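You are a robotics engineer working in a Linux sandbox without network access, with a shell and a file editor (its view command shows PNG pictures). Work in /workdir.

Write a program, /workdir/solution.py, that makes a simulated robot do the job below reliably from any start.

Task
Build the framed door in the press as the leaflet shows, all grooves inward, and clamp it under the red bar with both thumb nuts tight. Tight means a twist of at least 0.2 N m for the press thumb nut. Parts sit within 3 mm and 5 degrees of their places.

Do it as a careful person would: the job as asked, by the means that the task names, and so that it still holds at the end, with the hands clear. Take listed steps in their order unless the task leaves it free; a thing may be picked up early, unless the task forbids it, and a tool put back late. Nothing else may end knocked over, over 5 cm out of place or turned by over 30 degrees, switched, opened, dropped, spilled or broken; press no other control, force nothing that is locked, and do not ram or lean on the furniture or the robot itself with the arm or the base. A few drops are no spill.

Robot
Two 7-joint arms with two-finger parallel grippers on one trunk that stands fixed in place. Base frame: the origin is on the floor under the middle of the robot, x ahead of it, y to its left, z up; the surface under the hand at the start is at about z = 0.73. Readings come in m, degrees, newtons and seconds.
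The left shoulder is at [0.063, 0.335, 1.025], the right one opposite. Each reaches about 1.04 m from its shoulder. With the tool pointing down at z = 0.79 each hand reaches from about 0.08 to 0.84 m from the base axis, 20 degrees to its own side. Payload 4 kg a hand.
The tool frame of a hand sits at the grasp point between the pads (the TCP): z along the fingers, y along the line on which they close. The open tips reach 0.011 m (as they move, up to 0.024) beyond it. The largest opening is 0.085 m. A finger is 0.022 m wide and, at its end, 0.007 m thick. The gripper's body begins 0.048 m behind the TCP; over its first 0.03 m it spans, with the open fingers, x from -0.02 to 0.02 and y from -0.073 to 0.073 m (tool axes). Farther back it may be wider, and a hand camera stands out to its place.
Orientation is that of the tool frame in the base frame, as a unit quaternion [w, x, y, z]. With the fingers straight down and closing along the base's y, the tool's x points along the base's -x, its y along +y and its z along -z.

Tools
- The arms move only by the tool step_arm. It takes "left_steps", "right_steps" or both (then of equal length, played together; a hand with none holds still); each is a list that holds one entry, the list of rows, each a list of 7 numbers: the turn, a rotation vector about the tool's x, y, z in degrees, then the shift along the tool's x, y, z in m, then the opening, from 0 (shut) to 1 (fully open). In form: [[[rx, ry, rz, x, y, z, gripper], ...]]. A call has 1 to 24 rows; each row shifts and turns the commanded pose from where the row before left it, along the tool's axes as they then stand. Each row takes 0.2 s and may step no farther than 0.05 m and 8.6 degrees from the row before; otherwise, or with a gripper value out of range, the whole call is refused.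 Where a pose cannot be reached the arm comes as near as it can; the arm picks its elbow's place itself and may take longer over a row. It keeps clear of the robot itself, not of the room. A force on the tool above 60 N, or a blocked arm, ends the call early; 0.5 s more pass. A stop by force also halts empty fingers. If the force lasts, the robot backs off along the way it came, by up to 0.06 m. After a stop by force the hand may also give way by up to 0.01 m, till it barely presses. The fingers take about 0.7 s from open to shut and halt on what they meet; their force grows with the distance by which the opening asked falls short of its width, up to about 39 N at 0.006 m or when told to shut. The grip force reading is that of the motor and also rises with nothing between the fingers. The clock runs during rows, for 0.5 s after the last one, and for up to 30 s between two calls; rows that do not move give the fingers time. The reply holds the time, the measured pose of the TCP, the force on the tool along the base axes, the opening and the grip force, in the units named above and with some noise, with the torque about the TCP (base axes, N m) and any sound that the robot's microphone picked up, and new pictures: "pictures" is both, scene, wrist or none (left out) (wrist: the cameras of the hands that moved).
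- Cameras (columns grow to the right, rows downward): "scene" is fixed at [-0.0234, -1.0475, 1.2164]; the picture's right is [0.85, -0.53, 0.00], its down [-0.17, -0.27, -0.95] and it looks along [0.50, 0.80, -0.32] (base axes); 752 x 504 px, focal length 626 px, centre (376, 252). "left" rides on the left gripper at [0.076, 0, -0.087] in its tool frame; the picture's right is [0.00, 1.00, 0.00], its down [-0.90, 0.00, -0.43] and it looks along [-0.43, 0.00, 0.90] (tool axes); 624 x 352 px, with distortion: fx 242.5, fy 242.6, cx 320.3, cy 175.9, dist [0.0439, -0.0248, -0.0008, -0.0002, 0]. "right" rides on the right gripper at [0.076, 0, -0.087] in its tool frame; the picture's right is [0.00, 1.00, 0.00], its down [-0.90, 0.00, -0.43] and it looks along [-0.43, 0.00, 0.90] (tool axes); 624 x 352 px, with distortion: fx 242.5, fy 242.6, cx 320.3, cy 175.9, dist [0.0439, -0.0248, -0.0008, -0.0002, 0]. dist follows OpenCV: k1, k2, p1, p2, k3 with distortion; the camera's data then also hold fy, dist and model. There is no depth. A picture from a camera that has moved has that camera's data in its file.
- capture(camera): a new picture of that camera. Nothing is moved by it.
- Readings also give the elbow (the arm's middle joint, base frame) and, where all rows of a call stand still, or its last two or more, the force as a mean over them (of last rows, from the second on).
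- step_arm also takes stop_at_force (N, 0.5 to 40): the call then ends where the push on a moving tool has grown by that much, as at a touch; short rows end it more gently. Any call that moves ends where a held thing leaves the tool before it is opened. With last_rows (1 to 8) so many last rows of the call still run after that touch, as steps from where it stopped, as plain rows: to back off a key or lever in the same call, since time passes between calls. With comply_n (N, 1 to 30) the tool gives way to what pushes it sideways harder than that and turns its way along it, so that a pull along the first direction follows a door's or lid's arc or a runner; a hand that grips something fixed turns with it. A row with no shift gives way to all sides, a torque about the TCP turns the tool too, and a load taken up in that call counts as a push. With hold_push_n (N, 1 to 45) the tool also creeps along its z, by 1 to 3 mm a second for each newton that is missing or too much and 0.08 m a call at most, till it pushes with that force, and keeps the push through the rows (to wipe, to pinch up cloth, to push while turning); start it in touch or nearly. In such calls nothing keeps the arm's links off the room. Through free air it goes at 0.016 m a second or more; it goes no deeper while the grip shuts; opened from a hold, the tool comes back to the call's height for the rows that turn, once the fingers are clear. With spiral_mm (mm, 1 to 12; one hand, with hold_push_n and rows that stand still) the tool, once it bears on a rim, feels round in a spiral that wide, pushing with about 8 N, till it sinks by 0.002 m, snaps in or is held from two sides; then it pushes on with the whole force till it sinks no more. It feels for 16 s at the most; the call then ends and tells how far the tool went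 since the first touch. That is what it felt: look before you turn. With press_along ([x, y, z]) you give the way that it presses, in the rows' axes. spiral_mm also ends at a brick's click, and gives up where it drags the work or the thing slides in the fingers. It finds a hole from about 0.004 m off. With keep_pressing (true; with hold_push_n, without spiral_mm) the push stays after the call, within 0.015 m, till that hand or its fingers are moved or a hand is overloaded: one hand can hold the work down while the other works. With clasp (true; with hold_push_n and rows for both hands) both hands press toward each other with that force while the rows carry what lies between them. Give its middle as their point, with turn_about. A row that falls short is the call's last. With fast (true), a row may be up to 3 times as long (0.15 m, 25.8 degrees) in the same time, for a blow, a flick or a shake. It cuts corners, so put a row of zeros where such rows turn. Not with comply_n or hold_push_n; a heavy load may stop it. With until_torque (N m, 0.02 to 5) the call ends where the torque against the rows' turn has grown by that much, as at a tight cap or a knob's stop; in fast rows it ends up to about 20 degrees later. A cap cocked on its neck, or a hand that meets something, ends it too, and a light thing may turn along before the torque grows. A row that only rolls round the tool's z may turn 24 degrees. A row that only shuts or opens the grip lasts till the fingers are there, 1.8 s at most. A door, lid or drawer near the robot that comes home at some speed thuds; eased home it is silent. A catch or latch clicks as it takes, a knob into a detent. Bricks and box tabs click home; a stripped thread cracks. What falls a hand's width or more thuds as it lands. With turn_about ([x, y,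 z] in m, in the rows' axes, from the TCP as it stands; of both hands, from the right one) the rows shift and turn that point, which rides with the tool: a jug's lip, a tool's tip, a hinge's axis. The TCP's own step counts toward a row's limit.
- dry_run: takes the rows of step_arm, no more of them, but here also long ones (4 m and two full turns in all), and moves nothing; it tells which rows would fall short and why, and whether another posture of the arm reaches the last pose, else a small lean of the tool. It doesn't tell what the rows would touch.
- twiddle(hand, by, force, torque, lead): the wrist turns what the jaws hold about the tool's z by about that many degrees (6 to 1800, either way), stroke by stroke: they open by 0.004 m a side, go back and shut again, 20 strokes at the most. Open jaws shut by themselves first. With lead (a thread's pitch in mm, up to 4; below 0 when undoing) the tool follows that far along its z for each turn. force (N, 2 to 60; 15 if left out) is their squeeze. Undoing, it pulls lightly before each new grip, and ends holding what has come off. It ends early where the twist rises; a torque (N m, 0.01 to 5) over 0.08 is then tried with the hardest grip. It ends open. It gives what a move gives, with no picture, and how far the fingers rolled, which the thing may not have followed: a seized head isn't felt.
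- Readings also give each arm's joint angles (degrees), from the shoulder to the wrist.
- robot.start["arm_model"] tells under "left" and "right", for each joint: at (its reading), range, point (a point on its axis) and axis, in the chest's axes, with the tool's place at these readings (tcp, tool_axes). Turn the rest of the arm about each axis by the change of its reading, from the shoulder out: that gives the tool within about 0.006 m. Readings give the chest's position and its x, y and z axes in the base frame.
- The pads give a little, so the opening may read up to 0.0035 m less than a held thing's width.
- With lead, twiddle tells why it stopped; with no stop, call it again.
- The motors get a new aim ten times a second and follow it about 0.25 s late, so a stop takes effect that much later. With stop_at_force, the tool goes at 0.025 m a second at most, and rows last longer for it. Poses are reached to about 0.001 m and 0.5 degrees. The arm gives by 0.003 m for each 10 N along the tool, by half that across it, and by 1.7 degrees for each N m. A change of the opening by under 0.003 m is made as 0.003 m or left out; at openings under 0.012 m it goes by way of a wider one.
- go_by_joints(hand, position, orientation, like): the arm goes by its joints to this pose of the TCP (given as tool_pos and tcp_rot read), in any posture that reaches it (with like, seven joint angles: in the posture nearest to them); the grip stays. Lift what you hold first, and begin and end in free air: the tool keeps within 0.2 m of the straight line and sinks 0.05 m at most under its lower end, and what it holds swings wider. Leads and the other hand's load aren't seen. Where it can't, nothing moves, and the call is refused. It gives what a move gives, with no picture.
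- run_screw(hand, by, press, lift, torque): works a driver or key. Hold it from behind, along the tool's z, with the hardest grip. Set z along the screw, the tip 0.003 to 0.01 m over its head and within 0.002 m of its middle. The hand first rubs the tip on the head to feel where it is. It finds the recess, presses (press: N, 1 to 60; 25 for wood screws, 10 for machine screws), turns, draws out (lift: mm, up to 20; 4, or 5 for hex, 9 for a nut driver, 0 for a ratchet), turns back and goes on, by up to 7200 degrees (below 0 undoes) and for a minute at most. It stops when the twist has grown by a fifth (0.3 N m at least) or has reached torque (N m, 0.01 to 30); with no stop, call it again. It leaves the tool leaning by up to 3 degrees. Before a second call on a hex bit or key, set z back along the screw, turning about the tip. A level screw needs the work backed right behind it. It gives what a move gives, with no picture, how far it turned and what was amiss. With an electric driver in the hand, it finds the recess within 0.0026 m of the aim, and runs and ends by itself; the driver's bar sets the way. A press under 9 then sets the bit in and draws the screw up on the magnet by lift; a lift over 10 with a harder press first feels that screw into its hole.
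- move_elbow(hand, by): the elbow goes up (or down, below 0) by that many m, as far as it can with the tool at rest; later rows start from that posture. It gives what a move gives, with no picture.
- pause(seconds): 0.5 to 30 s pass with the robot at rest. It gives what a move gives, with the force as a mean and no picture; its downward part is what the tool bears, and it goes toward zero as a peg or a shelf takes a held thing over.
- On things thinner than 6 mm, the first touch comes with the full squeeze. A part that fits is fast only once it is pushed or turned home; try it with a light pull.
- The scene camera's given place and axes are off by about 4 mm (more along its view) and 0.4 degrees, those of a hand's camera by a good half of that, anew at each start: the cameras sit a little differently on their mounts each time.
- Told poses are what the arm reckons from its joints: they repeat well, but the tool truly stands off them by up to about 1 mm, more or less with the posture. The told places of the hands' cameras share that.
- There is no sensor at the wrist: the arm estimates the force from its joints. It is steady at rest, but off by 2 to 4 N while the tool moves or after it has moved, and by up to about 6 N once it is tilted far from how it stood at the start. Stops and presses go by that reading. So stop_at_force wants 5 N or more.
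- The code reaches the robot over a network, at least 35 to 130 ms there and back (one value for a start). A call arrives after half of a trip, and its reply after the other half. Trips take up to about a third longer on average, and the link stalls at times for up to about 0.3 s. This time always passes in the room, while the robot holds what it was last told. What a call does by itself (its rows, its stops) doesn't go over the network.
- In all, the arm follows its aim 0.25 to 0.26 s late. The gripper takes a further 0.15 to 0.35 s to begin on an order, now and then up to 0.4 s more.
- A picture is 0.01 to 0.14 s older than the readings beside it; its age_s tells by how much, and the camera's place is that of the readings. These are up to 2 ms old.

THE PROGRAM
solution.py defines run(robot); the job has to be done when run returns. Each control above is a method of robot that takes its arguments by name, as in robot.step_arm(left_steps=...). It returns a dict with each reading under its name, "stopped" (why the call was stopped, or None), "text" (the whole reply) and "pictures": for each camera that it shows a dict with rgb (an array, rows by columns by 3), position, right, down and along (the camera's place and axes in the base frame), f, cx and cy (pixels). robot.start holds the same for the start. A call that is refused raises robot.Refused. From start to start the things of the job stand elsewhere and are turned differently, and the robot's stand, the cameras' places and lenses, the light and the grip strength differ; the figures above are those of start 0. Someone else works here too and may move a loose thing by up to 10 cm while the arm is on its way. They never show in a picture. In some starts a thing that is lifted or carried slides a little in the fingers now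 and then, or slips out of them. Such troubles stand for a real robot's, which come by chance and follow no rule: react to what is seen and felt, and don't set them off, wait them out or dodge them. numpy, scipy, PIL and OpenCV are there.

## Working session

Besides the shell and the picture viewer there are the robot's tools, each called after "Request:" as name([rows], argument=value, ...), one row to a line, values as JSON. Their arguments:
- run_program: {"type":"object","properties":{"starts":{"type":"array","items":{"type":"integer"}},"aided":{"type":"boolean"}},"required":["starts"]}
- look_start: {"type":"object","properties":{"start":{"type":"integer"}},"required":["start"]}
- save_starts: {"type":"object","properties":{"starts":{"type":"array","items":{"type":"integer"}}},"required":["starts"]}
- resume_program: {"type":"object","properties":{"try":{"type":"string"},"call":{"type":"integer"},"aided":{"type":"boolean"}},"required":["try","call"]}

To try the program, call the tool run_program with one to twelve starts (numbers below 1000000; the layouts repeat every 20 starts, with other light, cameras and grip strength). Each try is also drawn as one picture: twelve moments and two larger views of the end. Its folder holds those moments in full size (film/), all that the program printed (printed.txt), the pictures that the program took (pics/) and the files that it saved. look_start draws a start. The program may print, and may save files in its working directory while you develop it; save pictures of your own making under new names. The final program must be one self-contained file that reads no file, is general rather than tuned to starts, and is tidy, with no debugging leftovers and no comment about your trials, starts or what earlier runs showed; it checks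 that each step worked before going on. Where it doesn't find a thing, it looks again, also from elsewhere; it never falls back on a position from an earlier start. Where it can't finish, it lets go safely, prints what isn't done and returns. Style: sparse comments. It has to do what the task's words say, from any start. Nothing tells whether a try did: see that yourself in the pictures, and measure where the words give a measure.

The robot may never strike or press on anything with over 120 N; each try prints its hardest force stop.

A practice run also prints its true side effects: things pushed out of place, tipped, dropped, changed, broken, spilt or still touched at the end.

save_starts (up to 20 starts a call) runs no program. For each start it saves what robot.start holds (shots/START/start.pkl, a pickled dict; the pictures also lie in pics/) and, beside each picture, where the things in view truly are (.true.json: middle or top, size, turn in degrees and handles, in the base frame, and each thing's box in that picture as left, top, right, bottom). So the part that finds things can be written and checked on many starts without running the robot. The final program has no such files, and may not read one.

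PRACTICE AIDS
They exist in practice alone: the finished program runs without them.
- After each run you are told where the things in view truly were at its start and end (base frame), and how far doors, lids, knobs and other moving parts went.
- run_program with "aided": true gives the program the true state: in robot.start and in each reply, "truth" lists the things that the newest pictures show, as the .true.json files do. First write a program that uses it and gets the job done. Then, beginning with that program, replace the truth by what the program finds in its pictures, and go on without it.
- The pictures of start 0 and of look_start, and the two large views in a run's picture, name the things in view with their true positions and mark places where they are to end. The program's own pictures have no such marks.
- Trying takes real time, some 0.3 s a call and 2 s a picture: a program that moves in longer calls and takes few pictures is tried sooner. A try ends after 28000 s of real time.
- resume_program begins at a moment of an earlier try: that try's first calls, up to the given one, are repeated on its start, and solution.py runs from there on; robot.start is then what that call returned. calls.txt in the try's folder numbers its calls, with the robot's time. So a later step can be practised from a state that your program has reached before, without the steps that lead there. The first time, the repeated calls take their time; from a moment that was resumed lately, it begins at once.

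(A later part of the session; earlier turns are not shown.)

```bash
cd /workdir && cat src/k_job.py
```

```text
# ---------------------------------------------------------------- the job

PITCH, TORQUE, TIGHT, SEATED = 0.00125, 0.4, 0.28, 0.0013


def can_carry(bench, move, rise):
    """Whether there is a free way from the lifted part to over its goal."""
    arm, name = move.arm, move.thing.name
    start, goal = (arm.unwound(stance_of(pose @ inv(move.grip))) for pose in (move.start, move.goal))
    space = bench.space(arm, move.width, move.thing, move.grip, rises=())
    return space.route(raised(start, HOLDS[name][2]), arm.over(goal, rise), 0, bench.front()) is not None


def drag(bench, thing):
    """Draws a part that no hand can take away from its neighbours, under the shut finger tips."""
    points, up = place(thing.pose, thing.skin), up_axis(thing.pose)
    middle = points[np.linalg.norm(points - thing.pose[:3, 3], axis=1) < 0.045]

    def room(points):
        edge = np.min((WALL_BEHIND + 0.02, 0.72) - np.abs(points - bench.press.pose[:3, 3])[:, :2])
        return min(edge, 0.03, *(box_distance(place(inv(pose), points).T, np.array(shape.boxes)).min() for shape, pose in bench.solids(thing)))

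    def gain(way):
        passing = min(room(points[::2] + s * way) for s in np.linspace(0.1, 1, 10)) - min(room(points), 0)
        remote = max(thing.pose[0, 3] + way[0] - bench.press.pose[0, 3], 0)
        return (max(room(middle + way), 0) / 0.03) ** 3 + 200 * min(passing, 0) - 0.4 * np.linalg.norm(way) - 3 * remote

    point = thing.pose[:3, 3] + EZ * thing.shape.hi[up] / abs(thing.pose[2, up])
    ways = [max((length * turn(EZ, angle)[:3, 0] for angle in range(0, 360, 5)), key=gain) for length in (0.03, 0.06, 0.12, 0.2, 0.28)]
    for way in sorted(ways, key=gain, reverse=True):
        arm, tool = pressing_pose(bench, thing, point, 0.04, range(0, 360, 30), way)
        if arm:
            break
    else:
        raise Trouble("no hand gets at the %s" % thing.name)
    say('== drag', thing.name, arm.name, way.round(3), stance_of(tool).round(2))
    bench.park(bench.other(arm))
    arm.opening = 0.0
    bench.go(arm, raised(arm.unwound(stance_of(tool)), 0.04))
    arm.line(moved(tool, -0.006 * EZ), 0.004, stop_at_force=6, touching=True)
    say('   ', arm.force.round(), arm.stopped, mm(arm.tool[:3, 3] - tool[:3, 3]))
    arm.line(moved(arm.aim, -0.007 * EZ), 0.003, touching=True)
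    say('   ', arm.force.round())
    arm.line(moved(arm.aim, way), 0.004, stop_at_force=25, touching=True)
    say('   ', arm.force.round(), arm.stopped, mm(arm.tool[:3, 3] - tool[:3, 3]))
    thing.pose = moved(thing.pose, (arm.tool - tool)[:3, 3] * (1, 1, 0))
    arm.line(moved(arm.aim, 0.04 * EZ), 0.008)


def choose(bench, step, wary):
    """The best way to bring a part home. One that has fallen, or that no hand can bring, is first set down elsewhere."""
    def first(moves, rise=HOLDS[step.name][2]):
        return next((move for move in moves if can_carry(bench, move, rise)), None)

    goal = bench.press.pose @ step.home
    for _ in range(7):
        things = bench.loose(step.name)
        if not things:
            raise Changed("no %s is to be seen" % step.name)
        standing = [t for t in things if upright(t.pose)]
        low = [t for t in things if t.handled and t.pose[2, 3] - lowest(t.shape, t.pose) < 0.04]
        move = first(move for thing in things if thing not in standing for move in rightings(bench, thing, thing.pose))
        if standing and not move:
            move = first(itertools.islice(direct_moves(bench, standing, goal, step.entry, step.leans), 12), step.entry + 0.012)
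            if move:
                return move
            move = first(detours(bench, standing, goal, step.entry, step.leans))
        if move:
            hand = Hand(bench, move)
            say('== aside', step.label, move.arm.name, hand.stance_for(move.start).round(2), hand.stance_for(move.goal).round(2), move.goal[2, :3].round(), round(move.cost, 2))
            hand.take(wary)
            hand.set_down(move.goal)
        elif low:
            drag(bench, low[0])
        else:
            break
        if not move or not upright(move.start):
            bench.survey()
    raise Trouble("no hand can bring the %s" % step.label)


def inspect(bench, arm, step, thing, goal):
    """Looks at a part that was let go in the press, and returns how high its ends stand over their places."""
    helper = bench.other(arm)
    if np.linalg.norm(helper.tool[:3, 3] - goal[:3, 3]) > 0.4:
        bench.watch(helper, thing, moved(goal, 0.01 * EZ))
    sighting = Sighting(bench, arm, thing)
    high = max(thing.pose[2, 3] - goal[2, 3], 0) * (step.name != "lower stile")
    fit = sighting.locate(lambda tool: moved(goal, high * EZ), np.eye(4), [0.001, 0.001, 0.003, 1, 2, 1],
                          (-0.0028, 0.0028), (-high, min(step.entry, 0.04) - high))
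    looked("checked", bench, arm, thing, sighting.views, fit, goal)
    off = untwist(inv(goal) @ fit.pose)
    if fit.share < 0.4 or np.hypot(*off[:2]) > 0.007 + 0.2 * abs(off[2]):
        raise Changed("the %s is not in its place" % step.label)
    thing.pose = fit.pose
    return end_heights(thing.shape, fit.pose, goal)


def press_down(bench, thing, goal, heights):
    """Presses on the thing with shut fingers, toward its higher end. Returns the arm and whether it felt the thing home."""
    shape, long = thing.shape, thing.shape.hi[0] > 0.05
    tipped = np.clip((heights[1] - heights[0]) / 0.004, -1, 1) * long
    high = heights.mean() + abs(tipped * (heights[1] - heights[0])) * 0.4
    point = place(goal, (tipped * min(0.8 * shape.hi[0], MORTISE_U), 0, shape.hi[2]))
    arm, tool = pressing_pose(bench, thing, point, high + 0.02)
    if arm is None:
        raise Trouble("no hand can press on the %s" % thing.name)
    if np.linalg.norm(arm.tool[:3, 3] - point) > 0.15:
        bench.park(bench.other(arm))
    arm.opening = 0.0
    bench.go(arm, raised(arm.unwound(stance_of(tool)), high + 0.02))
    arm.line(moved(tool, (high + 0.003) * EZ), 0.005)
    firm, left = arm.push(tool[2, 3], 54), arm.tool[2, 3] - tool[2, 3]
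    say('pressed', arm.name, firm, mm([high, left]))
    thing.pose = moved(goal, max(left, 0) * EZ)
    arm.line(moved(tool, (max(left, 0) + 0.03) * EZ), 0.008)
    return arm, firm and abs(left) < SEATED and not long


def settle(bench, arm, step, thing, goal):
    """Presses a part that was let go till it is seen or felt to be home."""
    heights = inspect(bench, arm, step, thing, goal)
    for _ in range(4):
        if heights.max() < SEATED:
            break
        if heights.max() > step.entry - step.bite / 2:
            raise Changed("the %s has not gone in" % step.label)
        arm, home = press_down(bench, thing, goal, heights)
        if home:
            return
        heights, before = inspect(bench, arm, step, thing, goal), heights
        if before.max() - 0.0006 < heights.max() < 0.0025:
            break
    if heights.max() > 0.0025:
        raise Trouble("the %s stays %.0f mm too high" % (step.label, heights.max() * 1000))


def tighten(bench, arm, goal):
    """Turns the nut that stands between the fingers till it is tight, and draws the hand away."""
    bench.park(bench.other(arm))
    for _ in range(8):
        tight = arm.twiddle(1800, TORQUE, PITCH) > TIGHT
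        arm.opening = 2 * NUT.hi[0] + SPARE
        arm.line(nut_grip(arm, goal, 0.04 if tight else 0.003), 0.008)
        if tight:
            return
    arm.line(nut_grip(arm, goal, 0.04), 0.008)
    raise Changed("the nut turns without getting tight")


def nut_grip(arm, goal, rise):
    """The tool pose, rolled as the hand now is, that takes the nut at goal."""
    height = NUT.hi[2] - HOLDS["nut"][0][0] + tip_reach(2 * NUT.hi[0]) + rise
    return downward(goal[:3, 3] + height * EZ, arm.stance[3])


def retighten(bench, thing):
    """Takes hold of a nut on its stud and tightens it. Returns the arm."""
    goal = thing.pose
    stations = [(Station(bench, arm, thing, 0.04, SPARE),) * 2 for arm in bench.arms]
    for move in best_first(all_moves(stations, thing, goal, likenesses(NUT, goal), [0])):
        arm = move.arm
        bench.park(bench.other(arm))
        arm.opening = move.width + SPARE
        bench.go(arm, raised(arm.unwound(stance_of(move.start @ inv(move.grip))), 0.04))
        if arm.line(nut_grip(arm, goal, 0.001), 0.006, stop_at_force=10):
            raise Trouble("the fingers met something at the nut")
        tighten(bench, arm, goal)
        return arm
    raise Trouble("no hand reaches the nut")


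def fit_part(bench, step, wary):
    goal = bench.press.pose @ step.home
    inside = [(t, pose) for t in bench.loose(step.name) for pose in likenesses(t.shape, goal)
              if np.linalg.norm((t.pose - goal)[:2, 3]) < 0.005 and apart(t.shape, t.pose, pose) < step.entry - step.bite / 2]
    if inside:
        thing, goal = min(inside, key=lambda found: apart(found[0].shape, found[0].pose, found[1]))
        arm = retighten(bench, thing) if step.name == "nut" else bench.arms[int(goal[1, 3] < 0)]
        if step.name != "nut":
            bench.watch(arm, thing, thing.pose)
    else:
        move = choose(bench, step, wary)
        hand, arm, thing, goal = Hand(bench, move), move.arm, move.thing, move.goal
        say('==', step.label, arm.name, hand.stance_for(goal)[3:].round())
        hand.take(wary)
        hand.bring(step.entry)
        hand.insert(step)
        if step.name == "nut":
            thing.pose, arm.load = hand.part(), None
            tighten(bench, arm, goal)
            thing.pose = goal
        else:
            hand.release()
    if step.name != "nut":
        settle(bench, arm, step, thing, goal)
    elif inspect(bench, arm, step, thing, goal).mean() > 0.0025:
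        raise Trouble("the %s is tight but not down on the bar" % step.label)
    thing.pose, thing.fixed = goal, True


def clear_hands(bench):
    """Puts back what a hand holds and takes both hands out to their sides."""
    for arm in bench.arms:
        hand = arm.load
        try:
            if hand:
                hand.put_back()
        except Trouble as trouble:
            print(trouble)
            if arm.load:
                hand.lower(moved(hand.part(), -0.3 * EZ), 0, 6)
                hand.release()
    for arm in sorted(bench.arms, key=lambda a: a.tool[2, 3]):
        bench.park(arm)


def persist(bench, action, tries):
    """Runs action(wary); after a trouble the hands are cleared, the bench is looked over and it is run again."""
    wary = True
    for attempt in range(tries):
        try:
            if attempt:
                clear_hands(bench)
                bench.survey()
            return action(wary)
        except Trouble as trouble:
            print(trouble)
            say('TROUBLE', len(LOG) - 1, trouble)
            wary = not isinstance(trouble, Changed)
    raise Trouble("it was tried %d times" % tries)


def run(robot):
    bench, left = Bench(robot), [step.label for step in STEPS] + ["last tightening"]
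    try:
        bench.find_press()
        bench.survey()
        for step in STEPS:
            checkpoint(STEPS.index(step), bench)
            persist(bench, lambda wary: fit_part(bench, step, wary), 6)
            left.pop(0)
        first_nut = min((t for t in bench.things if t.name == "nut"), key=lambda t: t.pose[1, 3])
        persist(bench, lambda wary: retighten(bench, first_nut), 3)
        left.pop(0)
    except Trouble as trouble:
        print("Giving up: %s." % trouble)
    try:
        clear_hands(bench)
    except Trouble as trouble:
        print("The hands are not clear: %s." % trouble)
    print("Not done: %s." % ", ".join(left) if left else "The door is built and clamped.")
```

```bash
cd /workdir && cat src/g_bench.py
```

```text
# ---------------------------------------------------------------- the bench

WALL_BEHIND = 0.222
# Name: shape, how it rests on the bench, how many, turns to try, share of its edges that must show.
KIT = {
    "leaflet": (LEAFLET, shift(), 1, np.arange(-115, -65, 1.5), 0.5),
    "holder": (HOLDER, shift(z=HOLDER_H / 2), 1, np.arange(0, 360, 3), 0.72),
    "bar": (BAR, shift(z=BAR_H / 2), 1, np.arange(0, 180, 1), 0.72),
    "lower stile": (LOWER_STILE, shift(z=STILE_H / 2), 1, np.arange(0, 180, 1.5), 0.77),
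    "upper stile": (UPPER_STILE, shift(z=STILE_H / 2), 1, np.arange(0, 180, 1.5), 0.72),
    "panel": (PANEL, shift(z=SLOT_FLOOR + PANEL_H / 2), 1, np.arange(0, 180, 1.5), 0.6),
    "rail": (RAIL, shift(z=RAIL_H / 2), 2, np.arange(0, 360, 7.5), 0.68),
    "tenon": (TENON, shift(z=SLOT_FLOOR + TENON_H / 2), 4, np.arange(0, 180, 15), 0.6),
    "nut": (NUT, shift(z=NUT_H / 2), 2, [0], 0.62),
}


def apart(shape, a, b):
    """The farthest that a corner of the shape moves from pose a to pose b."""
    points = corners([np.array([shape.lo, shape.hi])])
    return np.linalg.norm(place(a, points) - place(b, points), axis=1).max()


def lowest(shape, pose):
    return place(pose, shape.rows[:, :3])[:, 2].min()


def tumbled(shape, pose):
    """The poses that are hard to tell from this one."""
    if shape is NUT:
        head, turns = place(pose, 0.003 * EZ), itertools.product((53, 90), range(0, 360, 30))
        return [level(*head, yaw) @ turn(EY, tilt) @ shift(z=-0.003) for tilt, yaw in ((0, 0), (180, 0), *turns)]
    return [pose @ turn(EY, 180)] if shape in (RAIL, LOWER_STILE, UPPER_STILE) else []


def tidied(shape, pose, floor):
    """The same pose, level and on the bench if it nearly is, the right way up if that makes no odds."""
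    if shape is NUT:
        pose = pose @ turn(EZ, np.degrees(np.arctan2(pose[2, 1], pose[2, 0])))
    elif pose[2, 2] < 0 and shape not in (LOWER_STILE, UPPER_STILE):
        pose = pose @ turn(EX, 180)
    flat = aligned(pose, EZ)
    high = lowest(shape, flat) - floor
    return moved(flat, -high * EZ * (high < 0.004)) if apart(shape, pose, flat) < 0.003 else pose


class Thing:
    """A fixed thing stays where it is; a handled one may lie anyhow."""

    def __init__(self, name, shape, pose):
        self.name, self.shape, self.pose = name, shape, pose
        self.fixed, self.handled = name in ("press", "stand"), False
        boxes = list(shape.boxes) if shape in (PRESS, LEAFLET) else [(shape.lo, shape.hi)]
        boxes += [(a[0] - (r, r, 0.01), a[-1] + (r, r, 0.004 + 0.9 * r)) for a, r in shape.rods if shape is PRESS]
        self.skin = skin(boxes, 0.014 if shape is LEAFLET else 0.008)
        self.skins = [skin([box], 0.008) for box in boxes] if shape is PRESS else [self.skin]

    def overlaps(self, other):
        if {self.name, other.name} in ({"tenon", "holder"}, {"panel", "stand"}):
            return False
        return min(box_distance(place(inv(b.pose) @ a.pose, np.r_[a.skin, a.shape.spots]).T, np.array(b.shape.boxes)).min()
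                   for a, b in ((self, other), (other, self))) < -0.0025


class Bench:
    """Both arms and all that is known about the things before them."""

    def __init__(self, robot):
        self.robot = robot
        self.arms = [Arm(robot, name) for name in HANDS]
        self.things, self.lost, self.press = [], [], None
        self.z, self.calibrated = 0.73, False

    def other(self, arm):
        return self.arms[arm is self.arms[0]]

    def front(self):
        return self.press.pose[0, 3] - WALL_BEHIND + 0.05

    def loose(self, name):
        return [t for t in self.things if t.name == name and not t.fixed]

    def solids(self, *without):
        return [(t.shape, t.pose) for t in self.things if t not in without]

    def space(self, arm, gap=None, load=None, grip=None, without=(), rises=(0,), ground=None):
        """Free space for an arm; load is a thing held at grip. The other hand counts as raised by each of rises.

        The fingers may touch whatever is at the height ground.
        """
        clouds = [place(t.pose, cloud) for t in self.things if t is not load and t not in without for cloud in t.skins]
        clouds = [cloud[cloud[:, 2] > ground + 0.004] for cloud in clouds] if ground else clouds
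        if len(rises):
            body = np.vstack([place(pose, skin([(lo - 0.012, hi + 0.012) for lo, hi in shape.boxes], 0.025))
                              for shape, pose in self.other(arm).body()])
            clouds.append(np.vstack([body + rise * EZ for rise in rises]))
        boxes = []
        if load is not None:
            size = load.shape.hi - load.shape.lo
            cuts = np.linspace(0, 1, int(size.max() / 0.03) + 2)
            axis = np.eye(3)[np.argmax(size)] * size
            for a, b in zip(cuts, cuts[1:]):
                piece = place(grip, corners([np.array([load.shape.lo + a * axis, load.shape.hi - (1 - b) * axis])]))
                boxes.append((piece.min(0), piece.max(0)))
        wall = self.press.pose[0, 3] + WALL_BEHIND if self.press else 0.75
        return Space(arm, clouds, ground - 0.005 if ground else self.z, wall, arm.opening if gap is None else gap, boxes)

    def way(self, arm, stance):
        """A way that is free and that the arm can follow, or None. A load is kept low and over the bench if it can be."""
        hand, start = arm.load, stance_of(arm.aim, arm.stance[3])
        space = self.space(arm, hand.width, hand.thing, hand.grip) if hand else self.space(arm)
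        for cruise, front in ((0, self.front()) if hand else (self.z + 0.17, 0), (self.z + 0.35, 0)):
            way = space.route(start, stance, cruise, front)
            short = way and arm.falls_short(way)
            say('   way', arm.name, stance.round(2), short) if short or not way else 0
            if not short:
                return way
        return None

    def go(self, arm, stance, way=None, **options):
        """Takes a hand to a stance by a free way; the other hand makes room if it must."""
        way = way or self.way(arm, stance)
        if way is None and not self.other(arm).load and self.park(self.other(arm), True):
            way = self.way(arm, stance)
        if way is None:
            arm.shunned.append(stance)
            raise Trouble("no free way for the %s hand" % arm.name)
        if arm.play(arm.path(way), **options):
            raise Trouble("the %s hand was stopped: %s" % (arm.name, arm.stopped))

    def park(self, arm, alone=False):
        """Takes a hand out to its side, if alone then without moving the other one. Returns whether it moved."""
        stance = np.array([0.4, arm.side * 0.52, self.z + 0.42, 180 + arm.side * 90, 0])
        if np.linalg.norm(arm.stance[:3] - stance[:3]) < 0.02:
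            return False
        way = self.way(arm, stance)
        if way is None and not alone and self.park(self.other(arm), True):
            way = self.way(arm, stance)
        if way is None and alone:
            return False
        stuck = way is None or arm.play(arm.path(way))
        if stuck and arm.stance[2] < stance[2] - 0.05:
            above = np.r_[0.8 * arm.stance[:2] + 0.2 * stance[:2], stance[2], arm.stance[3], 0]
            arm.play(arm.path(self.way(arm, above) or [raised(arm.stance, stance[2] - arm.stance[2])]))
            if arm.stance[2] < stance[2] - 0.12:
                raise Trouble("the %s hand can't be raised" % arm.name)
        if stuck or arm.wound(35):
            before = arm.joints
            arm.unwind(stance)
            say('   unwind', arm.name, np.round(before), np.round(arm.joints), arm.stopped)
        return True

    def watch(self, arm, thing, pose, rises=(0,)):
        """Takes a hand to where its camera sees, from the front, the thing and the ends of its foot at pose."""
        shape = thing.shape
        foot = [(u, 0, shape.lo[2] + z) for u in (shape.lo[0], shape.hi[0]) for z in (0.03, 0.012, -0.003)]
        marks = place(pose, foot) - EX * (shape.hi[1] + 0.006)
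        points, options = np.r_[marks, place(thing.pose, shape.spots)], []
        solids = [*self.solids(thing), *self.other(arm).body()]
        arm.opening = FULL_GAP
        space = self.space(arm, rises=rises)
        for side, slope, distance, skew in itertools.product(range(-30, 91, 15), (58, 48, 38), (0.18, 0.23, 0.29, 0.36, 0.44), (0, -25, 25)):
            azimuth = 180 - arm.side * side
            eye = place(downward(marks.mean(0), azimuth, slope), -distance * EZ)
            aim = downward((0, 0, 0), azimuth + skew, slope - 12)
            stance = arm.unwound(np.r_[eye - place(aim, MOUNT[:3, 3]), azimuth + skew, slope - 12])
            if arm.ease(stance) > 0.012 and space.clearance(pose_of(stance)) > 0.022:
                framed = arm.lens.shows(arm.lens.pixels(place(inv(pose_of(stance) @ MOUNT), points)), 12)
                unseen = hidden(eye, points, solids) | ~framed
                cost = distance * 6 + abs(side) / 70 + (58 - slope) / 50 + abs(skew) / 120
                options.append((cost + 3 * unseen[:len(marks)].mean() + 1.5 * unseen[len(marks):].mean(), stance))
        for _, stance in sorted(options, key=lambda option: option[0])[:12]:
            way = self.way(arm, stance)
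            if way:
                return self.go(arm, stance, way)

    def tour(self, arm, variant=0):
        """Pictures of this arm's half of the bench and of the press, from high up and from several sides."""
        x, y = self.press.pose[:2, 3]
        rng, views = np.random.default_rng(variant), []
        self.park(self.other(arm))
        arm.opening = FULL_GAP
        for dx, dy, dz, spin, lean in ((-0.14, 0.24, 0.35, 0, 0), (-0.02, 0.42, 0.37, 25, 0), (-0.08, 0.16, 0.35, 90, 0),
                                       (-0.02, 0.22, 0.35, 180, -25), (-0.05, 0.0, 0.32, 180, -35), (-0.06, 0.14, 0.33, 250, 10)):
            stance = np.array([x + dx, y + arm.side * dy, self.z + dz, 180 + arm.side * spin, lean])
            if variant:
                stance += rng.uniform(-1, 1, 5) * (0.08, 0.1, 0, 0, 8)
            for _ in range(30):
                if arm.ease(stance) > 0.02:
                    break
                stance[:2] += 0.1 * ((0.42, arm.side * 0.25) - stance[:2])
            way = self.way(arm, stance)
            if way:
                self.go(arm, stance, way, look=True)
                views.append(arm.view)
        return views

    def find_press(self):
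        for arm in self.arms:
            arm.cast = arm.view.cast = bench_hue(arm.view, self.z)
        views = [arm.view for arm in self.arms]
        for y in (-0.1, 0.15, -0.3, None):
            for pose in candidates(views, PRESS, shift(z=self.z + BASE_H), (0.35, -0.4), (0.8, 0.25),
                                   np.arange(70, 110, 1.5), 2, edge_z=self.z + BASE_H + GUIDE_H):
                pose, fit = refine(views, PRESS, pose, leeway=(0.004, 0.004, 0.001, 0.01, 0.01, 3))
                if fit.share > 0.4 and fit.matched.sum() > 300:
                    self.press = Thing("press", PRESS, pose)
                    self.things.append(self.press)
                    return
            if y is not None:
                arm = self.arms[y < 0]
                self.park(self.other(arm))
                self.go(arm, np.array([0.45, y, self.z + 0.38, 180, 0]), look=True)
                views.append(arm.view)
        raise Trouble("the press is not to be seen")

    def calibrate(self, views):
        """Finds how each camera sits on its hand, and how far each hand stands off its reading."""
        def sights(x):
            pose = moved(self.press.pose @ turn(EZ, x[3]), x[:3])
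            own = dict(zip(HANDS, np.split(x[4:], 2)))
            return [(v, moved(v.tool, own[v.name][6:]) @ MOUNT @ twist(own[v.name][:6]), PRESS, pose) for v in views]

        fit = adjust(sights, [0.004, 0.004, 0.001, 1] + ([0.003] * 3 + [0.3] * 3 + [0.0007] * 3) * 2, (5, 3, 2, 1.5, 1.5))
        if fit.share < 0.55:
            raise Trouble("the cameras don't agree on the press")
        for view, view.pose, _, pose in sights(fit.values):
            pass
        self.press.pose, self.z, self.calibrated = pose, pose[2, 3] - BASE_H, True
        for arm, own in zip(self.arms, np.split(fit.values[4:], 2)):
            arm.camera_error, arm.offset = twist(own[:6]), own[6:]
            arm.tool, arm.aim = moved(arm.tool, arm.offset), moved(arm.aim, arm.offset)

    def recognise(self, name, pose, views, leeway):
        """The thing fitted to the views, with the share of its edges that show and how well its colour does."""
        shape = KIT[name][0]
        pose, fit = refine(views, shape, pose, self.solids(), leeway)
        thing = Thing(name, shape, pose)
        thing.share, thing.support = fit.share * (fit.matched.sum() > 100), 2 * fit.matched.sum() - fit.seen.sum()
        thing.tone = tone_share(views, shape, pose, self.solids())
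        return thing

    def find_standing(self, name, count, views, poses):
        """Finds up to count things of one kind that stand as they are laid out, at the poses or elsewhere."""
        (shape, rest, _, yaws, need), (x, y) = KIT[name], self.press.pose[:2, 3]
        depth, cell, edge_z = (0.12, 0.004, self.z) if shape is LEAFLET else (0.0, 0.002, None)
        leeway = (0.006, 0.006, 0.001, 0.01, 0.01, 4) if shape is LEAFLET else (0.004, 0.004, 0.0004, 0.01, 0.01, 4)
        poses = poses + candidates(views, shape, shift(z=self.z) @ rest, (x - 0.26, y - 0.72),
                                   (x + WALL_BEHIND - depth, y + 0.72), yaws, count + 3, cell, edge_z)
        poses += [pose @ turn(EZ, 180) for pose in poses if shape is RAIL]
        for thing in sorted((self.recognise(name, pose, views, leeway) for pose in poses), key=lambda t: -t.share * t.tone):
            if count and thing.share > need and thing.share * thing.tone > 0.8 * need and not any(map(thing.overlaps, self.things)):
                self.things.append(thing)
                count -= 1

    def find_stray(self, name, views, poses):
        """Finds a part that may lie anyhow, at one of the poses or elsewhere."""
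        shape, (x, y) = KIT[name][0], self.press.pose[:2, 3]
        poses = poses + strays(views, shape, self.solids(), np.array([x - 0.26, y - 0.72, self.z]), (x + WALL_BEHIND, y + 0.72, self.z + 0.26))
        others = [t for t in self.things if not t.fixed or t.name == name]

        def best(poses):
            things = [self.recognise(name, pose, views, (0.003, 0.003, 0.003, 6, 6, 6)) for pose in poses]
            return max((t for t in things if t.tone > 0.8 and not any(map(t.overlaps, others))), default=None,
                       key=lambda t: t.support * (lowest(shape, t.pose) > self.z - 0.003))

        thing = best(poses)
        thing = thing and best([thing.pose, *tumbled(shape, thing.pose)])
        say('   stray', name, thing and (thing.pose[:3, 3].round(3), thing.pose[2, :3].round(2), round(thing.share, 2), thing.support, round(thing.tone, 2)))
        if thing and thing.share > 0.68:
            thing.pose, thing.handled = tidied(shape, thing.pose, self.z), True
            self.things.append(thing)

    def missing(self):
        return [name for name, kind in KIT.items() for _ in range(kind[2] - sum(t.name == name for t in self.things))]

    def find_kit(self, views):
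        """Finds all loose things anew."""
        before, self.things = [t for t in self.things if not t.fixed] + self.lost, [t for t in self.things if t.fixed]
        for name in KIT:
            count = self.missing().count(name) - sum(t.name == name and t.handled for t in before)
            if count:
                self.find_standing(name, count, views, [t.pose for t in before if t.name == name and not t.handled])
        for panel in self.loose("panel"):
            self.things = [t for t in self.things if t.name != "stand"]
            self.things.append(Thing("stand", STAND, level(*panel.pose[:2, 3], self.z + STAND_H / 2, yaw_of(panel.pose))))
        for name in self.missing():
            if name not in ("leaflet", "holder"):
                self.find_stray(name, views, [t.pose for t in before if t.name == name])
        self.lost = [t for name in KIT for t in [t for t in before if t.name == name and t.handled][:self.missing().count(name)]]

    def survey(self):
        """Looks over the whole bench, again and from elsewhere while something is missing."""
        views = []
        for variant in range(3):
            arms = sorted(self.arms, key=lambda a: -abs(a.stance[1] - a.side * 0.52))
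            fresh = [view for arm in arms for view in self.tour(arm, variant)]
            if not self.calibrated:
                self.calibrate(fresh)
            views = views + fresh if variant > 1 else fresh
            self.find_kit(views)
            surveyed(self, views, self.missing())
            if not self.missing():
                break

    def shifted(self, view):
        """A loose thing that the view doesn't show where it was last seen, or None."""
        for thing in self.things:
            spots, others = place(thing.pose, thing.shape.spots), [*self.solids(thing), *view.screens]
            shown = view.shows(view.project(spots)) & ~hidden(view.pose[:3, 3], spots, others)
            near = np.linalg.norm(thing.pose[:3, 3] - view.pose[:3, 3]) < 0.16 + 2 * np.linalg.norm(thing.shape.hi)
            if not thing.fixed and near and shown.mean() > 0.5 and tone_share([view], thing.shape, thing.pose, others) < 0.3:
                return thing
        return None
```

```bash
cd /workdir && cat src/h_plan.py src/i_steps.py
```

```text
# ---------------------------------------------------------------- choosing a grip

# Name: how deep the pads may take it, how far from its middle, how far it must rise to come free.
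HOLDS = {
    "lower stile": ((0.032,), (0, -0.02, 0.02), 0.04),
    "upper stile": ((0.032,), (0, -0.02, 0.02), 0.04),
    "tenon": ((0.015, 0.0115), (0,), 0.035),
    "rail": ((0.032, 0.022), (0, -0.008, 0.008), 0.03),
    "panel": ((0.028,), (0,), 0.04),
    "bar": ((0.018, 0.013, 0.009), (0, -0.02, 0.02), 0.03),
    "nut": ((0.013,), (0,), 0.03),
}
SPARE, RELEASE, WIDEST, STEEPEST = 0.011, 0.008, 0.06, 0.5
ANY_LEAN = range(-49, 50, 4)


def width_in(shape, grip):
    return float((shape.hi - shape.lo)[np.argmax(np.abs(grip[1, :3]))])


def resting(pose):
    """The level pose at the origin that has the same face down."""
    up = up_axis(pose)
    return turn(EX, 180 * (pose[2, up] < 0)) @ frame(np.roll(np.eye(3), 2 - up, 0))


def outward(pose, tool):
    """The way along which the open fingers come off a part."""
    return pose[:3, 2] if upright(pose) else -tool[:3, 2]


def grips(thing, rest, across, leans, lever):
    """Ways to hold a thing that rests so, across that axis and within lever of its middle: (cost, pose in the tool frame)."""
    size, up = thing.shape.hi - thing.shape.lo, up_axis(rest)
    along = 3 - up - across
    depths, offsets, _ = HOLDS[thing.name]
    if not upright(rest):
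        depths = min(size[up] - 0.001, 0.032) * np.array([1, 0.6])
        offsets = min(size[along] / 4, 0.02) * np.array([0, -1, 1]) if size[along] > 0.03 else [0]
    over = level(*rest[:3, 3], np.degrees(np.arctan2(rest[1, along], rest[0, along])))
    body = hand_boxes(0)[:5]
    for depth, offset, side, lean in itertools.product(depths, offsets, (0, 180), leans):
        slant = np.radians(lean)
        tip = over @ shift(offset, 0, size[up] / 2 - depth + 0.011 * abs(np.sin(slant))) @ turn(EZ, side)
        grip = inv(tip @ downward((-0.35 * depth * np.tan(slant), 0, 0), 0, lean) @ shift(z=-tip_reach(size[across]))) @ rest
        if np.linalg.norm(grip[:3, 3]) < lever and box_distance(place(grip, thing.skin[::3]).T, body).min() > 0.004:
            yield abs(lean - 3) / 50 + abs(offset) * 10 + 2 * (1 - depth / depths[0]) + 0.3 * (across != 1), grip


class Station:
    """Rates the tool poses with which one arm could take or leave a part."""

    def __init__(self, bench, arm, thing, rise, spare, ground=None):
        self.bench, self.arm, self.thing, self.rise, self.spare, self.ground = bench, arm, thing, rise, spare, ground
        self.known, self.spaces = {}, {}

    def cost(self, rating, tool, width, out=EZ):
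        key = rating, tool.tobytes()
            self.known[key] = getattr(self, rating)(tool, width, out * self.rise)

    def reach(self, tool, _, away):
        stance, roll = stance_of(tool), abs(tool[2, 1])
        if abs(stance[4]) > 55:
            return np.inf
        stance = self.arm.unwound(stance)
        ease = min(self.arm.ease(stance + np.r_[by, 0, 0]) for by in (0 * EZ, self.rise * EZ, away))
        failures = sum(span(stance, other) < 0.1 for other in self.arm.shunned)
        strain = 0.7 * max(1 - ease / 0.03, 0) + 0.5 * (ease < 0.006) + 3 * roll + max(abs(stance[4]) - 45, 0) / 20
        return np.inf if ease < 0.001 else strain + 1.5 * failures

    def room(self, tool, width, away):
        room, wide = 1.0, width + self.spare
        for gap, by in ((wide, 0), (width, 0), (wide, away / 2), (wide, away), (width, self.rise * EZ)):
            if gap not in self.spaces:
                self.spaces[gap] = self.bench.space(self.arm, gap, without=[self.thing], rises=(), ground=self.ground)
            room = min(room, self.spaces[gap].clearance(moved(tool, by)))
            if room < 0.003:
                return np.inf
        return max(1 - room / 0.012, 0)


class Move:
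    """One arm takes a thing that lies at start, with grip, and leaves it at goal."""

    def __init__(self, cost, stations, thing, start, grip, goal):
        self.arm, self.thing, self.start, self.grip, self.goal = stations[0].arm, thing, start, grip, goal
        self.stations, self.cost, self.checked, self.width = stations, cost, False, width_in(thing.shape, grip)
        self.add("reach")

    def add(self, rating):
        for station, pose in zip(self.stations, (self.start, self.goal)):
            if self.cost < np.inf:
                tool = pose @ inv(self.grip)
                self.cost += station.cost(rating, tool, self.width, outward(pose, tool))

    def __lt__(self, other):
        return self.cost < other.cost


def likenesses(shape, pose):
    """The poses in which a part looks and fits the same."""
    turns = {RAIL: [0], NUT: range(0, 360, 20) if abs(pose[2, 2]) > 0.9 else [0]}.get(shape, [0, 180])
    return [pose @ turn(EZ, angle) for angle in turns]


def all_moves(stations, thing, start, goals, leans, axes=(1,)):
    """Ways to bring the thing from start to one of the goals, which rest alike; stations holds each arm's taking and leaving."""
    size, moves = thing.shape.hi - thing.shape.lo, []
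    rests = {up_axis(pose): resting(pose) for pose in (goals[0], start)}
    lever = 0.07 if len(rests) > 1 else np.inf
    for across, (up, rest) in itertools.product(axes, rests.items()):
        if size[across] < WIDEST and across not in (up, up_axis(goals[0])) and abs(start[2, across]) < STEEPEST:
            starts = likenesses(NUT, start)[:9] if thing.shape is NUT else [start]
            for pair, (cost, grip), origin in itertools.product(stations, grips(thing, rest, across, leans, lever), starts):
                if Move(cost, pair[:1], thing, origin, grip, None).cost < np.inf:
                    moves += [Move(cost, pair, thing, origin, grip, goal) for goal in goals]
    return [move for move in moves if move.cost < np.inf]


def best_first(moves, limit=np.inf):
    """Those of the moves that have room, cheapest first."""
    heapq.heapify(moves)
    while moves and moves[0].cost < limit:
        move = heapq.heappop(moves)
        if move.checked:
            yield move
        else:
            move.add("room")
            move.checked = True
            heapq.heappush(moves, move)


def direct_moves(bench, things, goal, entry, leans):
    moves = []
    leaving = [Station(bench, arm, things[0], entry + 0.012, RELEASE) for arm in bench.arms]
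    for thing in things:
        taking = [Station(bench, arm, thing, HOLDS[thing.name][2] + 0.015, SPARE) for arm in bench.arms]
        moves += all_moves(list(zip(taking, leaving)), thing, thing.pose, likenesses(thing.shape, goal), leans)
    return best_first(moves)


def pressing_pose(bench, thing, point, rise, sides=(0, 180), way=0 * EZ):
    """The arm and tool pose that put the lowest edge of the shut finger tips on a point of the thing and are free along way."""
    options = []
    for arm in bench.arms:
        station = Station(bench, arm, thing, rise, 0)
        for side, lean in itertools.product(sides, (a for a in ANY_LEAN if abs(a) > 6)):
            tool = downward(point, yaw_of(thing.pose) + side, lean) @ shift(-0.0105 * np.sign(lean), 0, -tip_reach(0))
            cost = abs(lean) / 50 + 0.3 * (np.linalg.norm(arm.tool[:3, 3] - point) > 0.12)
            for rating, s in itertools.product(("reach", "room"), np.linspace(0, 1, int(np.linalg.norm(way) / 0.025) + 1)):
                cost += cost < np.inf and station.cost(rating, moved(tool, s * way), 0)
            options.append((cost, arm, tool))
    cost, arm, tool = min(options, key=lambda option: option[0])
    return (arm, tool) if cost < np.inf else (None, None)


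def free_spots(bench, thing, rest, yaws, count):
    """Poses on the bare bench with room all round, resting as rest does; for each of yaws the handiest count."""
    x, y = bench.press.pose[:2, 3]
    others = cKDTree(np.vstack([place(t.pose, t.skin) for t in bench.things if t is not thing])[:, :2])
    spots = np.array(list(itertools.product(np.arange(x - 0.19, x + 0.16, 0.02), np.arange(y - 0.45, y + 0.55, 0.02))))
    for pose in (turn(EZ, yaw) @ rest for yaw in yaws):
        foot = spots[:, None] + np.unique((place(pose, thing.skin)[:, :2] / 0.012).round(), axis=0) * 0.012
        room = np.minimum(others.query(foot, distance_upper_bound=0.07)[0].min(1), WALL_BEHIND + 0.015 - np.abs(foot[..., 0] - x).max(1))
        cost = np.where(room > 0.02, np.hypot(spots[:, 0] - 0.42, spots[:, 1]) - 5 * np.minimum(room, 0.06), np.inf)
        for _ in range(count):
            if cost.min() < np.inf:
                spot = spots[cost.argmin()]
                cost[np.linalg.norm(spots - spot, axis=1) < 0.07] = np.inf
                yield shift(*spot, bench.z - lowest(thing.shape, pose)) @ pose


def detours(bench, things, goal, entry, leans):
    """Moves to spots on the bench from which the goal can be reached, cheapest first."""
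    found = []
    for thing in things:
        shape, rise = thing.shape, HOLDS[thing.name][2] + 0.015
        first = [(Station(bench, arm, thing, rise, SPARE), Station(bench, arm, thing, rise, RELEASE)) for arm in bench.arms]
        second = [(taking, Station(bench, taking.arm, thing, entry + 0.012, RELEASE)) for taking, _ in first]
        for spot in free_spots(bench, thing, shift(), [0] if shape is NUT else range(0, 360 if shape is RAIL else 180, 45), 6):
            limit = min([m.cost for m in found], default=9) + 0.3
            onward = next(best_first(all_moves(second, thing, spot, likenesses(shape, goal), leans[::2]), limit), None)
            move = onward and next(best_first(all_moves(first, thing, thing.pose, likenesses(shape, spot), ANY_LEAN[::2], (0, 1)), limit), None)
            if move:
                move.cost += onward.cost
                found.append(move)
    return sorted(found)


def rightings(bench, thing, start, kinds=3):
    """Moves that set a fallen part upright on the bench, else to where the next ones can: on its x axis, or as it lies."""
    shape, rise = thing.shape, HOLDS[thing.name][2] + 0.015
    stations = [(Station(bench, arm, thing, rise, SPARE, lowest(shape, start)), Station(bench, arm, thing, rise, RELEASE, bench.z))
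                for arm in bench.arms]
    either_way = shape not in (NUT, LOWER_STILE, UPPER_STILE)
    for kind, rests in enumerate(([shift(), turn(EX, 180)][:1 + either_way], [turn(EY, -90), turn(EY, 90)], [resting(start)])[:kinds]):
        goals, moves = [spot for rest in rests for spot in free_spots(bench, thing, rest, range(0, 360, 45), 4)], {}
        for move in best_first(all_moves(stations, thing, start, goals, ANY_LEAN, (0, 1, 2)) if goals else []):
            moves.setdefault(move.goal.tobytes(), move)
            if len(moves) == 14:
                break
        for move in moves.values() if kind else ():
            move.cost += next((onward.cost for onward in rightings(bench, thing, move.goal, kind)), np.inf)
        yield from sorted(move for move in moves.values() if move.cost < np.inf)


# ---------------------------------------------------------------- the leaflet's steps

class Step:
    """A part and its home in the press's frame.

    It slides in by entry and counts as caught once it is in by bite. A tight fit is pushed with push (N).
    A guided part is lowered all the way by the hand, and may hang on an edge at the height ledge.
    """

    def __init__(self, label, name, u, z, entry, yaw=0, bite=0.0035, push=0, guided=False, ledge=0.0):
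        self.label, self.name, self.home = label, name, level(u, 0, z, yaw)
        self.entry, self.bite, self.push, self.guided, self.ledge = entry, bite, push, guided, ledge
        self.leans = [0] if name == "nut" else ANY_LEAN


DOOR_H, ENDS = 2 * STILE_H + RAIL_H, (("right", -1), ("left", 1))
STEPS = [
    Step("lower stile", "lower stile", 0, STILE_H / 2, GUIDE_H, bite=0.0015),
    *(Step(f"lower {end} tenon", "tenon", a * MORTISE_U, STILE_H, TENON_H / 2, push=17) for end, a in ENDS),
    *(Step(f"{end} rail", "rail", a * RAIL_U, STILE_H + RAIL_H / 2, TENON_H / 2, 90 + 90 * a, push=20) for end, a in ENDS),
    Step("panel", "panel", 0, STILE_H - PANEL_SUNK + PANEL_H / 2, RAIL_H + PANEL_SUNK, guided=True, ledge=PANEL_SUNK),
    *(Step(f"upper {end} tenon", "tenon", a * MORTISE_U, STILE_H + RAIL_H, TENON_H / 2, push=17) for end, a in ENDS),
    Step("upper stile", "upper stile", 0, DOOR_H - STILE_H / 2, TENON_H / 2, guided=True, ledge=PANEL_H - PANEL_SUNK - RAIL_H),
    Step("red bar", "bar", 0, DOOR_H + BAR_H / 2, STUD_H - DOOR_H, guided=True),
    *(Step(f"{end} nut", "nut", a * POST_U, DOOR_H + BAR_H + NUT_H / 2, STUD_H - DOOR_H - BAR_H) for end, a in ENDS),
]
```

```bash
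cd /workdir && cat src/j_hands.py
```

```text
# ---------------------------------------------------------------- measuring with both cameras

CAMERA_LEEWAY = [0.0006] * 3 + [0.1] * 3


def lattice(pose, tail, across, along, pitches):
    """Shifts along x and z (from, to) and turns about y, and the poses that they give between pose and tail."""
    xs, zs = (np.arange(a, b + 1e-6, 0.0014) for a, b in (across, along))
    offsets = np.array([(x, 0, z, 0, p, 0) for x in xs for z in zs for p in pitches])
    return offsets, pose @ frames(Rotation.from_rotvec(offsets[:, 3:], degrees=True), offsets[:, :3]) @ tail


class Sighting:
    """A fresh picture from each hand, in which a part is measured against the press and the work in it."""

    def __init__(self, bench, arm, thing):
        self.bench, self.thing, self.arms = bench, thing, (arm, bench.other(arm))
        self.views = [a.view or a.look() for a in self.arms]
        for a, view in zip(self.arms, self.views):
            view.screens, a.view = bench.other(a).body(), None

    def fit(self, head, tail, start, leeway):
        marks = [t for t in self.bench.things if t.fixed and t.name != "stand"]

        def sights(x):
            tools = [view.tool @ twist(d) for view, d in zip(self.views, (x[6:12], x[12:]))]
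            cameras = [tool @ MOUNT @ arm.camera_error for tool, arm in zip(tools, self.arms)]
            things = [(self.thing.shape, head(tools[0]) @ twist(start + x[:6]) @ tail)] + [(t.shape, t.pose) for t in marks]
            return [(view, camera, *thing) for thing in things for view, camera in zip(self.views, cameras)]

        fit = adjust(sights, [*leeway, *CAMERA_LEEWAY, *CAMERA_LEEWAY], (6, 4, 3, 2), self.bench.solids(self.thing, *marks))
        for view, view.pose, _, fit.pose in sights(fit.values)[:2]:
            pass
        fit.share, fit.error = fit.matched[:2].sum() / max(fit.seen[:2].sum(), 30), twist(fit.values[6:12])
        return fit

    def locate(self, head, tail, leeway, across, along):
        """Fits the part at head(tool) @ offset @ tail; unless it clearly is about there, a wide range of offsets is searched."""
        fit, shape, others = self.fit(head, tail, np.zeros(6), leeway), self.thing.shape, self.bench.solids(self.thing)
        if fit.share < 0.87:
            anchor = head(self.views[0].tool @ fit.error)
            offsets, poses = lattice(anchor, tail, across, along, np.linspace(-18, 18, 2 * int(np.linalg.norm(shape.hi) * 200) + 7))
            far = np.linalg.norm(offsets * (1, 1, 1, 0, 0.0005, 0), axis=1)
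            start = offsets[np.argmax(pose_scores(self.views, shape, poses, anchor @ tail, others) - PRIOR * far)]
            other = self.fit(head, tail, start, leeway)
            near, wide = pose_scores(self.views, shape, [fit.pose, other.pose], anchor @ tail, others)
            say('   wide', mm(start), round(fit.share, 2), round(other.share, 2), round(near, 3), round(wide, 3))
            if wide > near + EDGE and other.share > fit.share:
                return other
        return fit


PRIOR, EDGE = 2.0, 0.05


# ---------------------------------------------------------------- taking and carrying

class Changed(Trouble):
    """Something is not where it was last seen."""


def end_heights(shape, pose, goal):
    """How high each end of a part's foot stands over its place."""
    ends = [(u, 0, shape.lo[2]) for u in (shape.lo[0], shape.hi[0])]
    return (place(pose, ends) - place(goal, ends))[:, 2]


class Hand:
    """One arm at work on one part, with the other hand's camera looking on."""

    def __init__(self, bench, move):
        self.bench, self.arm, self.thing, self.grip = bench, move.arm, move.thing, move.grip
        self.shape, self.width, self.goal = self.thing.shape, move.width, move.goal
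        self.helper = bench.other(self.arm)
        self.origin = self.thing.pose = move.start
        self.error, self.entry = np.eye(4), 0.0

    def stance_for(self, pose):
        return self.arm.unwound(stance_of(pose @ inv(self.grip)))

    def tool_for(self, pose, rise=0.0):
        """What the arm must read for the part to be at pose, raised by rise."""
        return moved(pose, rise * EZ) @ inv(self.grip) @ inv(self.error)

    def part(self):
        return self.arm.tool @ self.error @ self.grip

    def heights(self):
        return end_heights(self.shape, self.part(), self.goal)

    def line(self, tool, step, **options):
        """Straight to a tool pose. Returns whether a touch ended the move."""
        stopped = self.arm.line(tool, step, **options)
        if "other arm" in (stopped or "") and self.bench.park(self.helper, True):
            stopped = self.arm.line(tool, step, **options)
        if stopped and "as much as was asked" not in stopped and not reached(self.arm.tool, tool):
            self.arm.shunned.append(self.arm.stance)
            raise Trouble("the %s hand was stopped: %s" % (self.arm.name, stopped))
        return "as much as was asked" in (stopped or "")

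    def take(self, wary=True):
        arm, bench, thing = self.arm, self.bench, self.thing
        depth, rise = HOLDS[thing.name][0][0], HOLDS[thing.name][2]
        out = outward(thing.pose, self.tool_for(thing.pose))
        bench.park(self.helper)
        if arm.wound(75):
            bench.park(arm)
        arm.opening, hover = self.width + SPARE, moved(self.tool_for(thing.pose), (rise + 0.015) * out)
        bench.go(arm, arm.unwound(stance_of(hover)))
        self.line(hover, 0.02, look=True)
        pose, fit = refine([arm.view], self.shape, thing.pose, bench.solids(thing), (0.002, 0.002, 0.0003, 0.01, 0.01, 2), (6, 4, 3, 2))
        note("hover", self, [arm.view], fit, pose=pose)
        shifted = thing if fit.seen.sum() and fit.share < (0.5 if wary else 0.25) else wary and bench.shifted(arm.view)
        if shifted:
            raise Changed("the %s has moved" % shifted.name)
        self.origin, thing.pose, thing.handled = pose, pose, True
        tool = self.tool_for(pose)
        self.line(moved(tool, (depth + 0.006) * out), 0.02)
        if self.line(tool, 0.006, stop_at_force=10) and (arm.tool - tool)[:3, 3] @ out > 0.004:
            arm.shunned.append(arm.stance)
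            raise Changed("the fingers met something at the %s" % thing.name)
        self.grip = aligned(inv(arm.tool) @ pose, EY)
        self.grip[1, 3] = 0
        arm.set_gap(0.0)
        note("shut", self)
        if abs(arm.gap - self.width + 0.001) > 0.003:
            arm.set_gap(self.width + SPARE)
            arm.shunned.append(arm.stance)
            raise Changed("the fingers missed the %s" % thing.name)
        arm.load = self
        self.line(self.tool_for(pose, rise), 0.008)

    def measure(self):
        """Finds how the part sits in the fingers and how far the hand is off its reading. Returns the correction."""
        pads, before = shift(z=0.012), self.part()
        sighting = Sighting(self.bench, self.arm, self.thing)
        fit = sighting.locate(lambda tool: tool @ pads, inv(pads) @ self.grip, [0.0012, 0.0004, 0.003, 0.15, 2.0, 0.15],
                              (-0.007, 0.007), (-0.0056, HOLDS[self.thing.name][0][0]))
        if fit.share > 0.4:
            self.error, self.grip = fit.error, inv(sighting.views[0].tool @ fit.error) @ fit.pose
        note("measure", self, sighting.views, fit, held=self.part())
        return apart(self.shape, before, self.part())

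    def bring(self, entry):
        """Carries the part to over the point where it enters, and the other hand's camera to the front of it."""
        self.bench.go(self.arm, self.arm.over(self.stance_for(self.goal), entry + 0.012))
        self.thing.pose, self.entry = self.part(), entry
        high = self.heights().mean()
        self.bench.watch(self.helper, self.thing, moved(self.goal, entry * EZ), np.linspace(-high, max(0.06 - high, 0), 4))

    def align(self):
        for _ in range(3):
            if self.measure() < 0.005:
                break
            self.line(self.tool_for(self.goal, self.entry + 0.012), 0.004)
        self.line(self.tool_for(self.goal, self.entry + 0.009), 0.005)
        self.line(self.tool_for(self.goal, self.entry + 0.003), 0.003)

    def lower(self, pose, rise, force=10, step=0.003):
        touched = self.line(self.tool_for(pose, rise), step, stop_at_force=force, touching=True)
        note("lower", self, goal=pose)
        return touched

    def rolled(self, across, rise, roll):
        """The part's pose with its foot shifted from its place, and leaning."""
        foot = self.goal @ shift(z=self.shape.lo[2])
        return foot @ shift(0, across, rise) @ turn(EX, roll) @ inv(foot) @ self.goal

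    def sweep_in(self, entry, side):
        """Sets the leaning panel's lower edge on the rails and draws it across till it drops into their grooves."""
        for across, rise, roll in ((0.0012, 0.003, 7), (0.0012, -0.0025, 7), (-0.003, -0.003, 7), (0, -0.007, 0)):
            self.line(self.tool_for(self.rolled(side * across, entry + rise, side * roll)), 0.002, touching=True)
            note("sweep", self, goal=self.goal)
        self.measure()

    def rock(self):
        """Works a part that has caught on an edge from side to side, pressing lightly."""
        high = self.heights().mean()
        for across, roll in ((0.002, 0), (-0.002, 0), (0.001, 1.5), (-0.001, -1.5), (0.003, 0), (-0.003, 0), (0, 0)):
            self.line(self.tool_for(self.rolled(across, high - 0.005, roll)), 0.0015, touching=True)
            note("rock", self, goal=self.goal)
            if self.heights().mean() < high - 0.003:
                break
        self.lower(self.goal, -0.003)

    def enter(self, step, aim, side):
        """Lowers the part a little way into its place. Returns whether both its ends went in."""
        if step.name == "panel":
            self.sweep_in(step.entry, side)
        elif self.shape.hi[0] > 0.1:
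            self.lower(aim, step.entry - 0.008, step=0.0015)
            self.measure()
        elif step.name == "nut":
            self.lower(aim, -0.003)
            self.measure()
        elif self.lower(aim, -0.003) and self.heights().mean() < step.entry + 0.0015:
            self.arm.push(self.tool_for(self.goal)[2, 3], step.push)
            note("seat", self, goal=self.goal)
        return self.heights().max() < step.entry - step.bite and np.linalg.norm((self.part() - self.goal)[:2, 3]) < 0.006

    def insert(self, step):
        """Lowers the part into its place, anew from above as long as it fails to enter."""
        for attempt, (along, across) in enumerate(((0, 0), (0, 0), (0, 0.0012), (0, -0.0012), (0.0012, 0), (-0.0012, 0))):
            self.align()
            if self.enter(step, self.goal @ shift(along, across), (-1) ** attempt):
                break
            self.grip = inv(self.arm.tool @ self.error) @ moved(self.part(), min(step.entry - self.heights().min(), 0) * EZ)
            self.line(moved(self.arm.aim, (step.entry + 0.012 - self.heights().min()) * EZ), 0.004)
        else:
            self.arm.shunned.append(self.arm.stance)
            raise Trouble("the %s does not go in" % step.label)
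        if step.guided and self.lower(self.goal, -0.003):
            self.measure()
            for _ in range(2):
                if 0.002 < self.heights().mean() < step.ledge + 0.003:
                    self.rock()

    def release(self):
        arm, pose = self.arm, self.part()
        arm.load, self.thing.pose = None, pose
        arm.set_gap(self.width + RELEASE, touching=True)
        out = EZ if up_axis(pose) == 2 else outward(pose, arm.aim)
        arm.line(moved(arm.aim, (HOLDS[self.thing.name][0][0] + 0.025) * out), 0.008)

    def set_down(self, pose, **options):
        """Leaves the part on the bench or in its holder."""
        self.bench.go(self.arm, self.arm.over(self.stance_for(pose), HOLDS[self.thing.name][2]), **options)
        self.thing.pose = self.part()
        self.bench.watch(self.helper, self.thing, pose, (-0.05, -0.025, 0))
        self.measure()
        self.line(self.tool_for(pose, 0.02), 0.005)
        self.lower(pose, -0.003, 6)
        self.release()
        self.thing.pose = pose

    def put_back(self):
        if self.entry:
            self.arm.line(moved(self.arm.aim, max(self.entry + 0.012 - self.heights().min(), 0) * EZ), 0.004)
        self.bench.park(self.helper, True)
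        self.set_down(self.origin, stop_at_force=18)


def reached(tool, aim):
    return np.linalg.norm(untwist(inv(tool) @ aim) * (1, 1, 1, 0.003, 0.003, 0.003)) < 0.004
```

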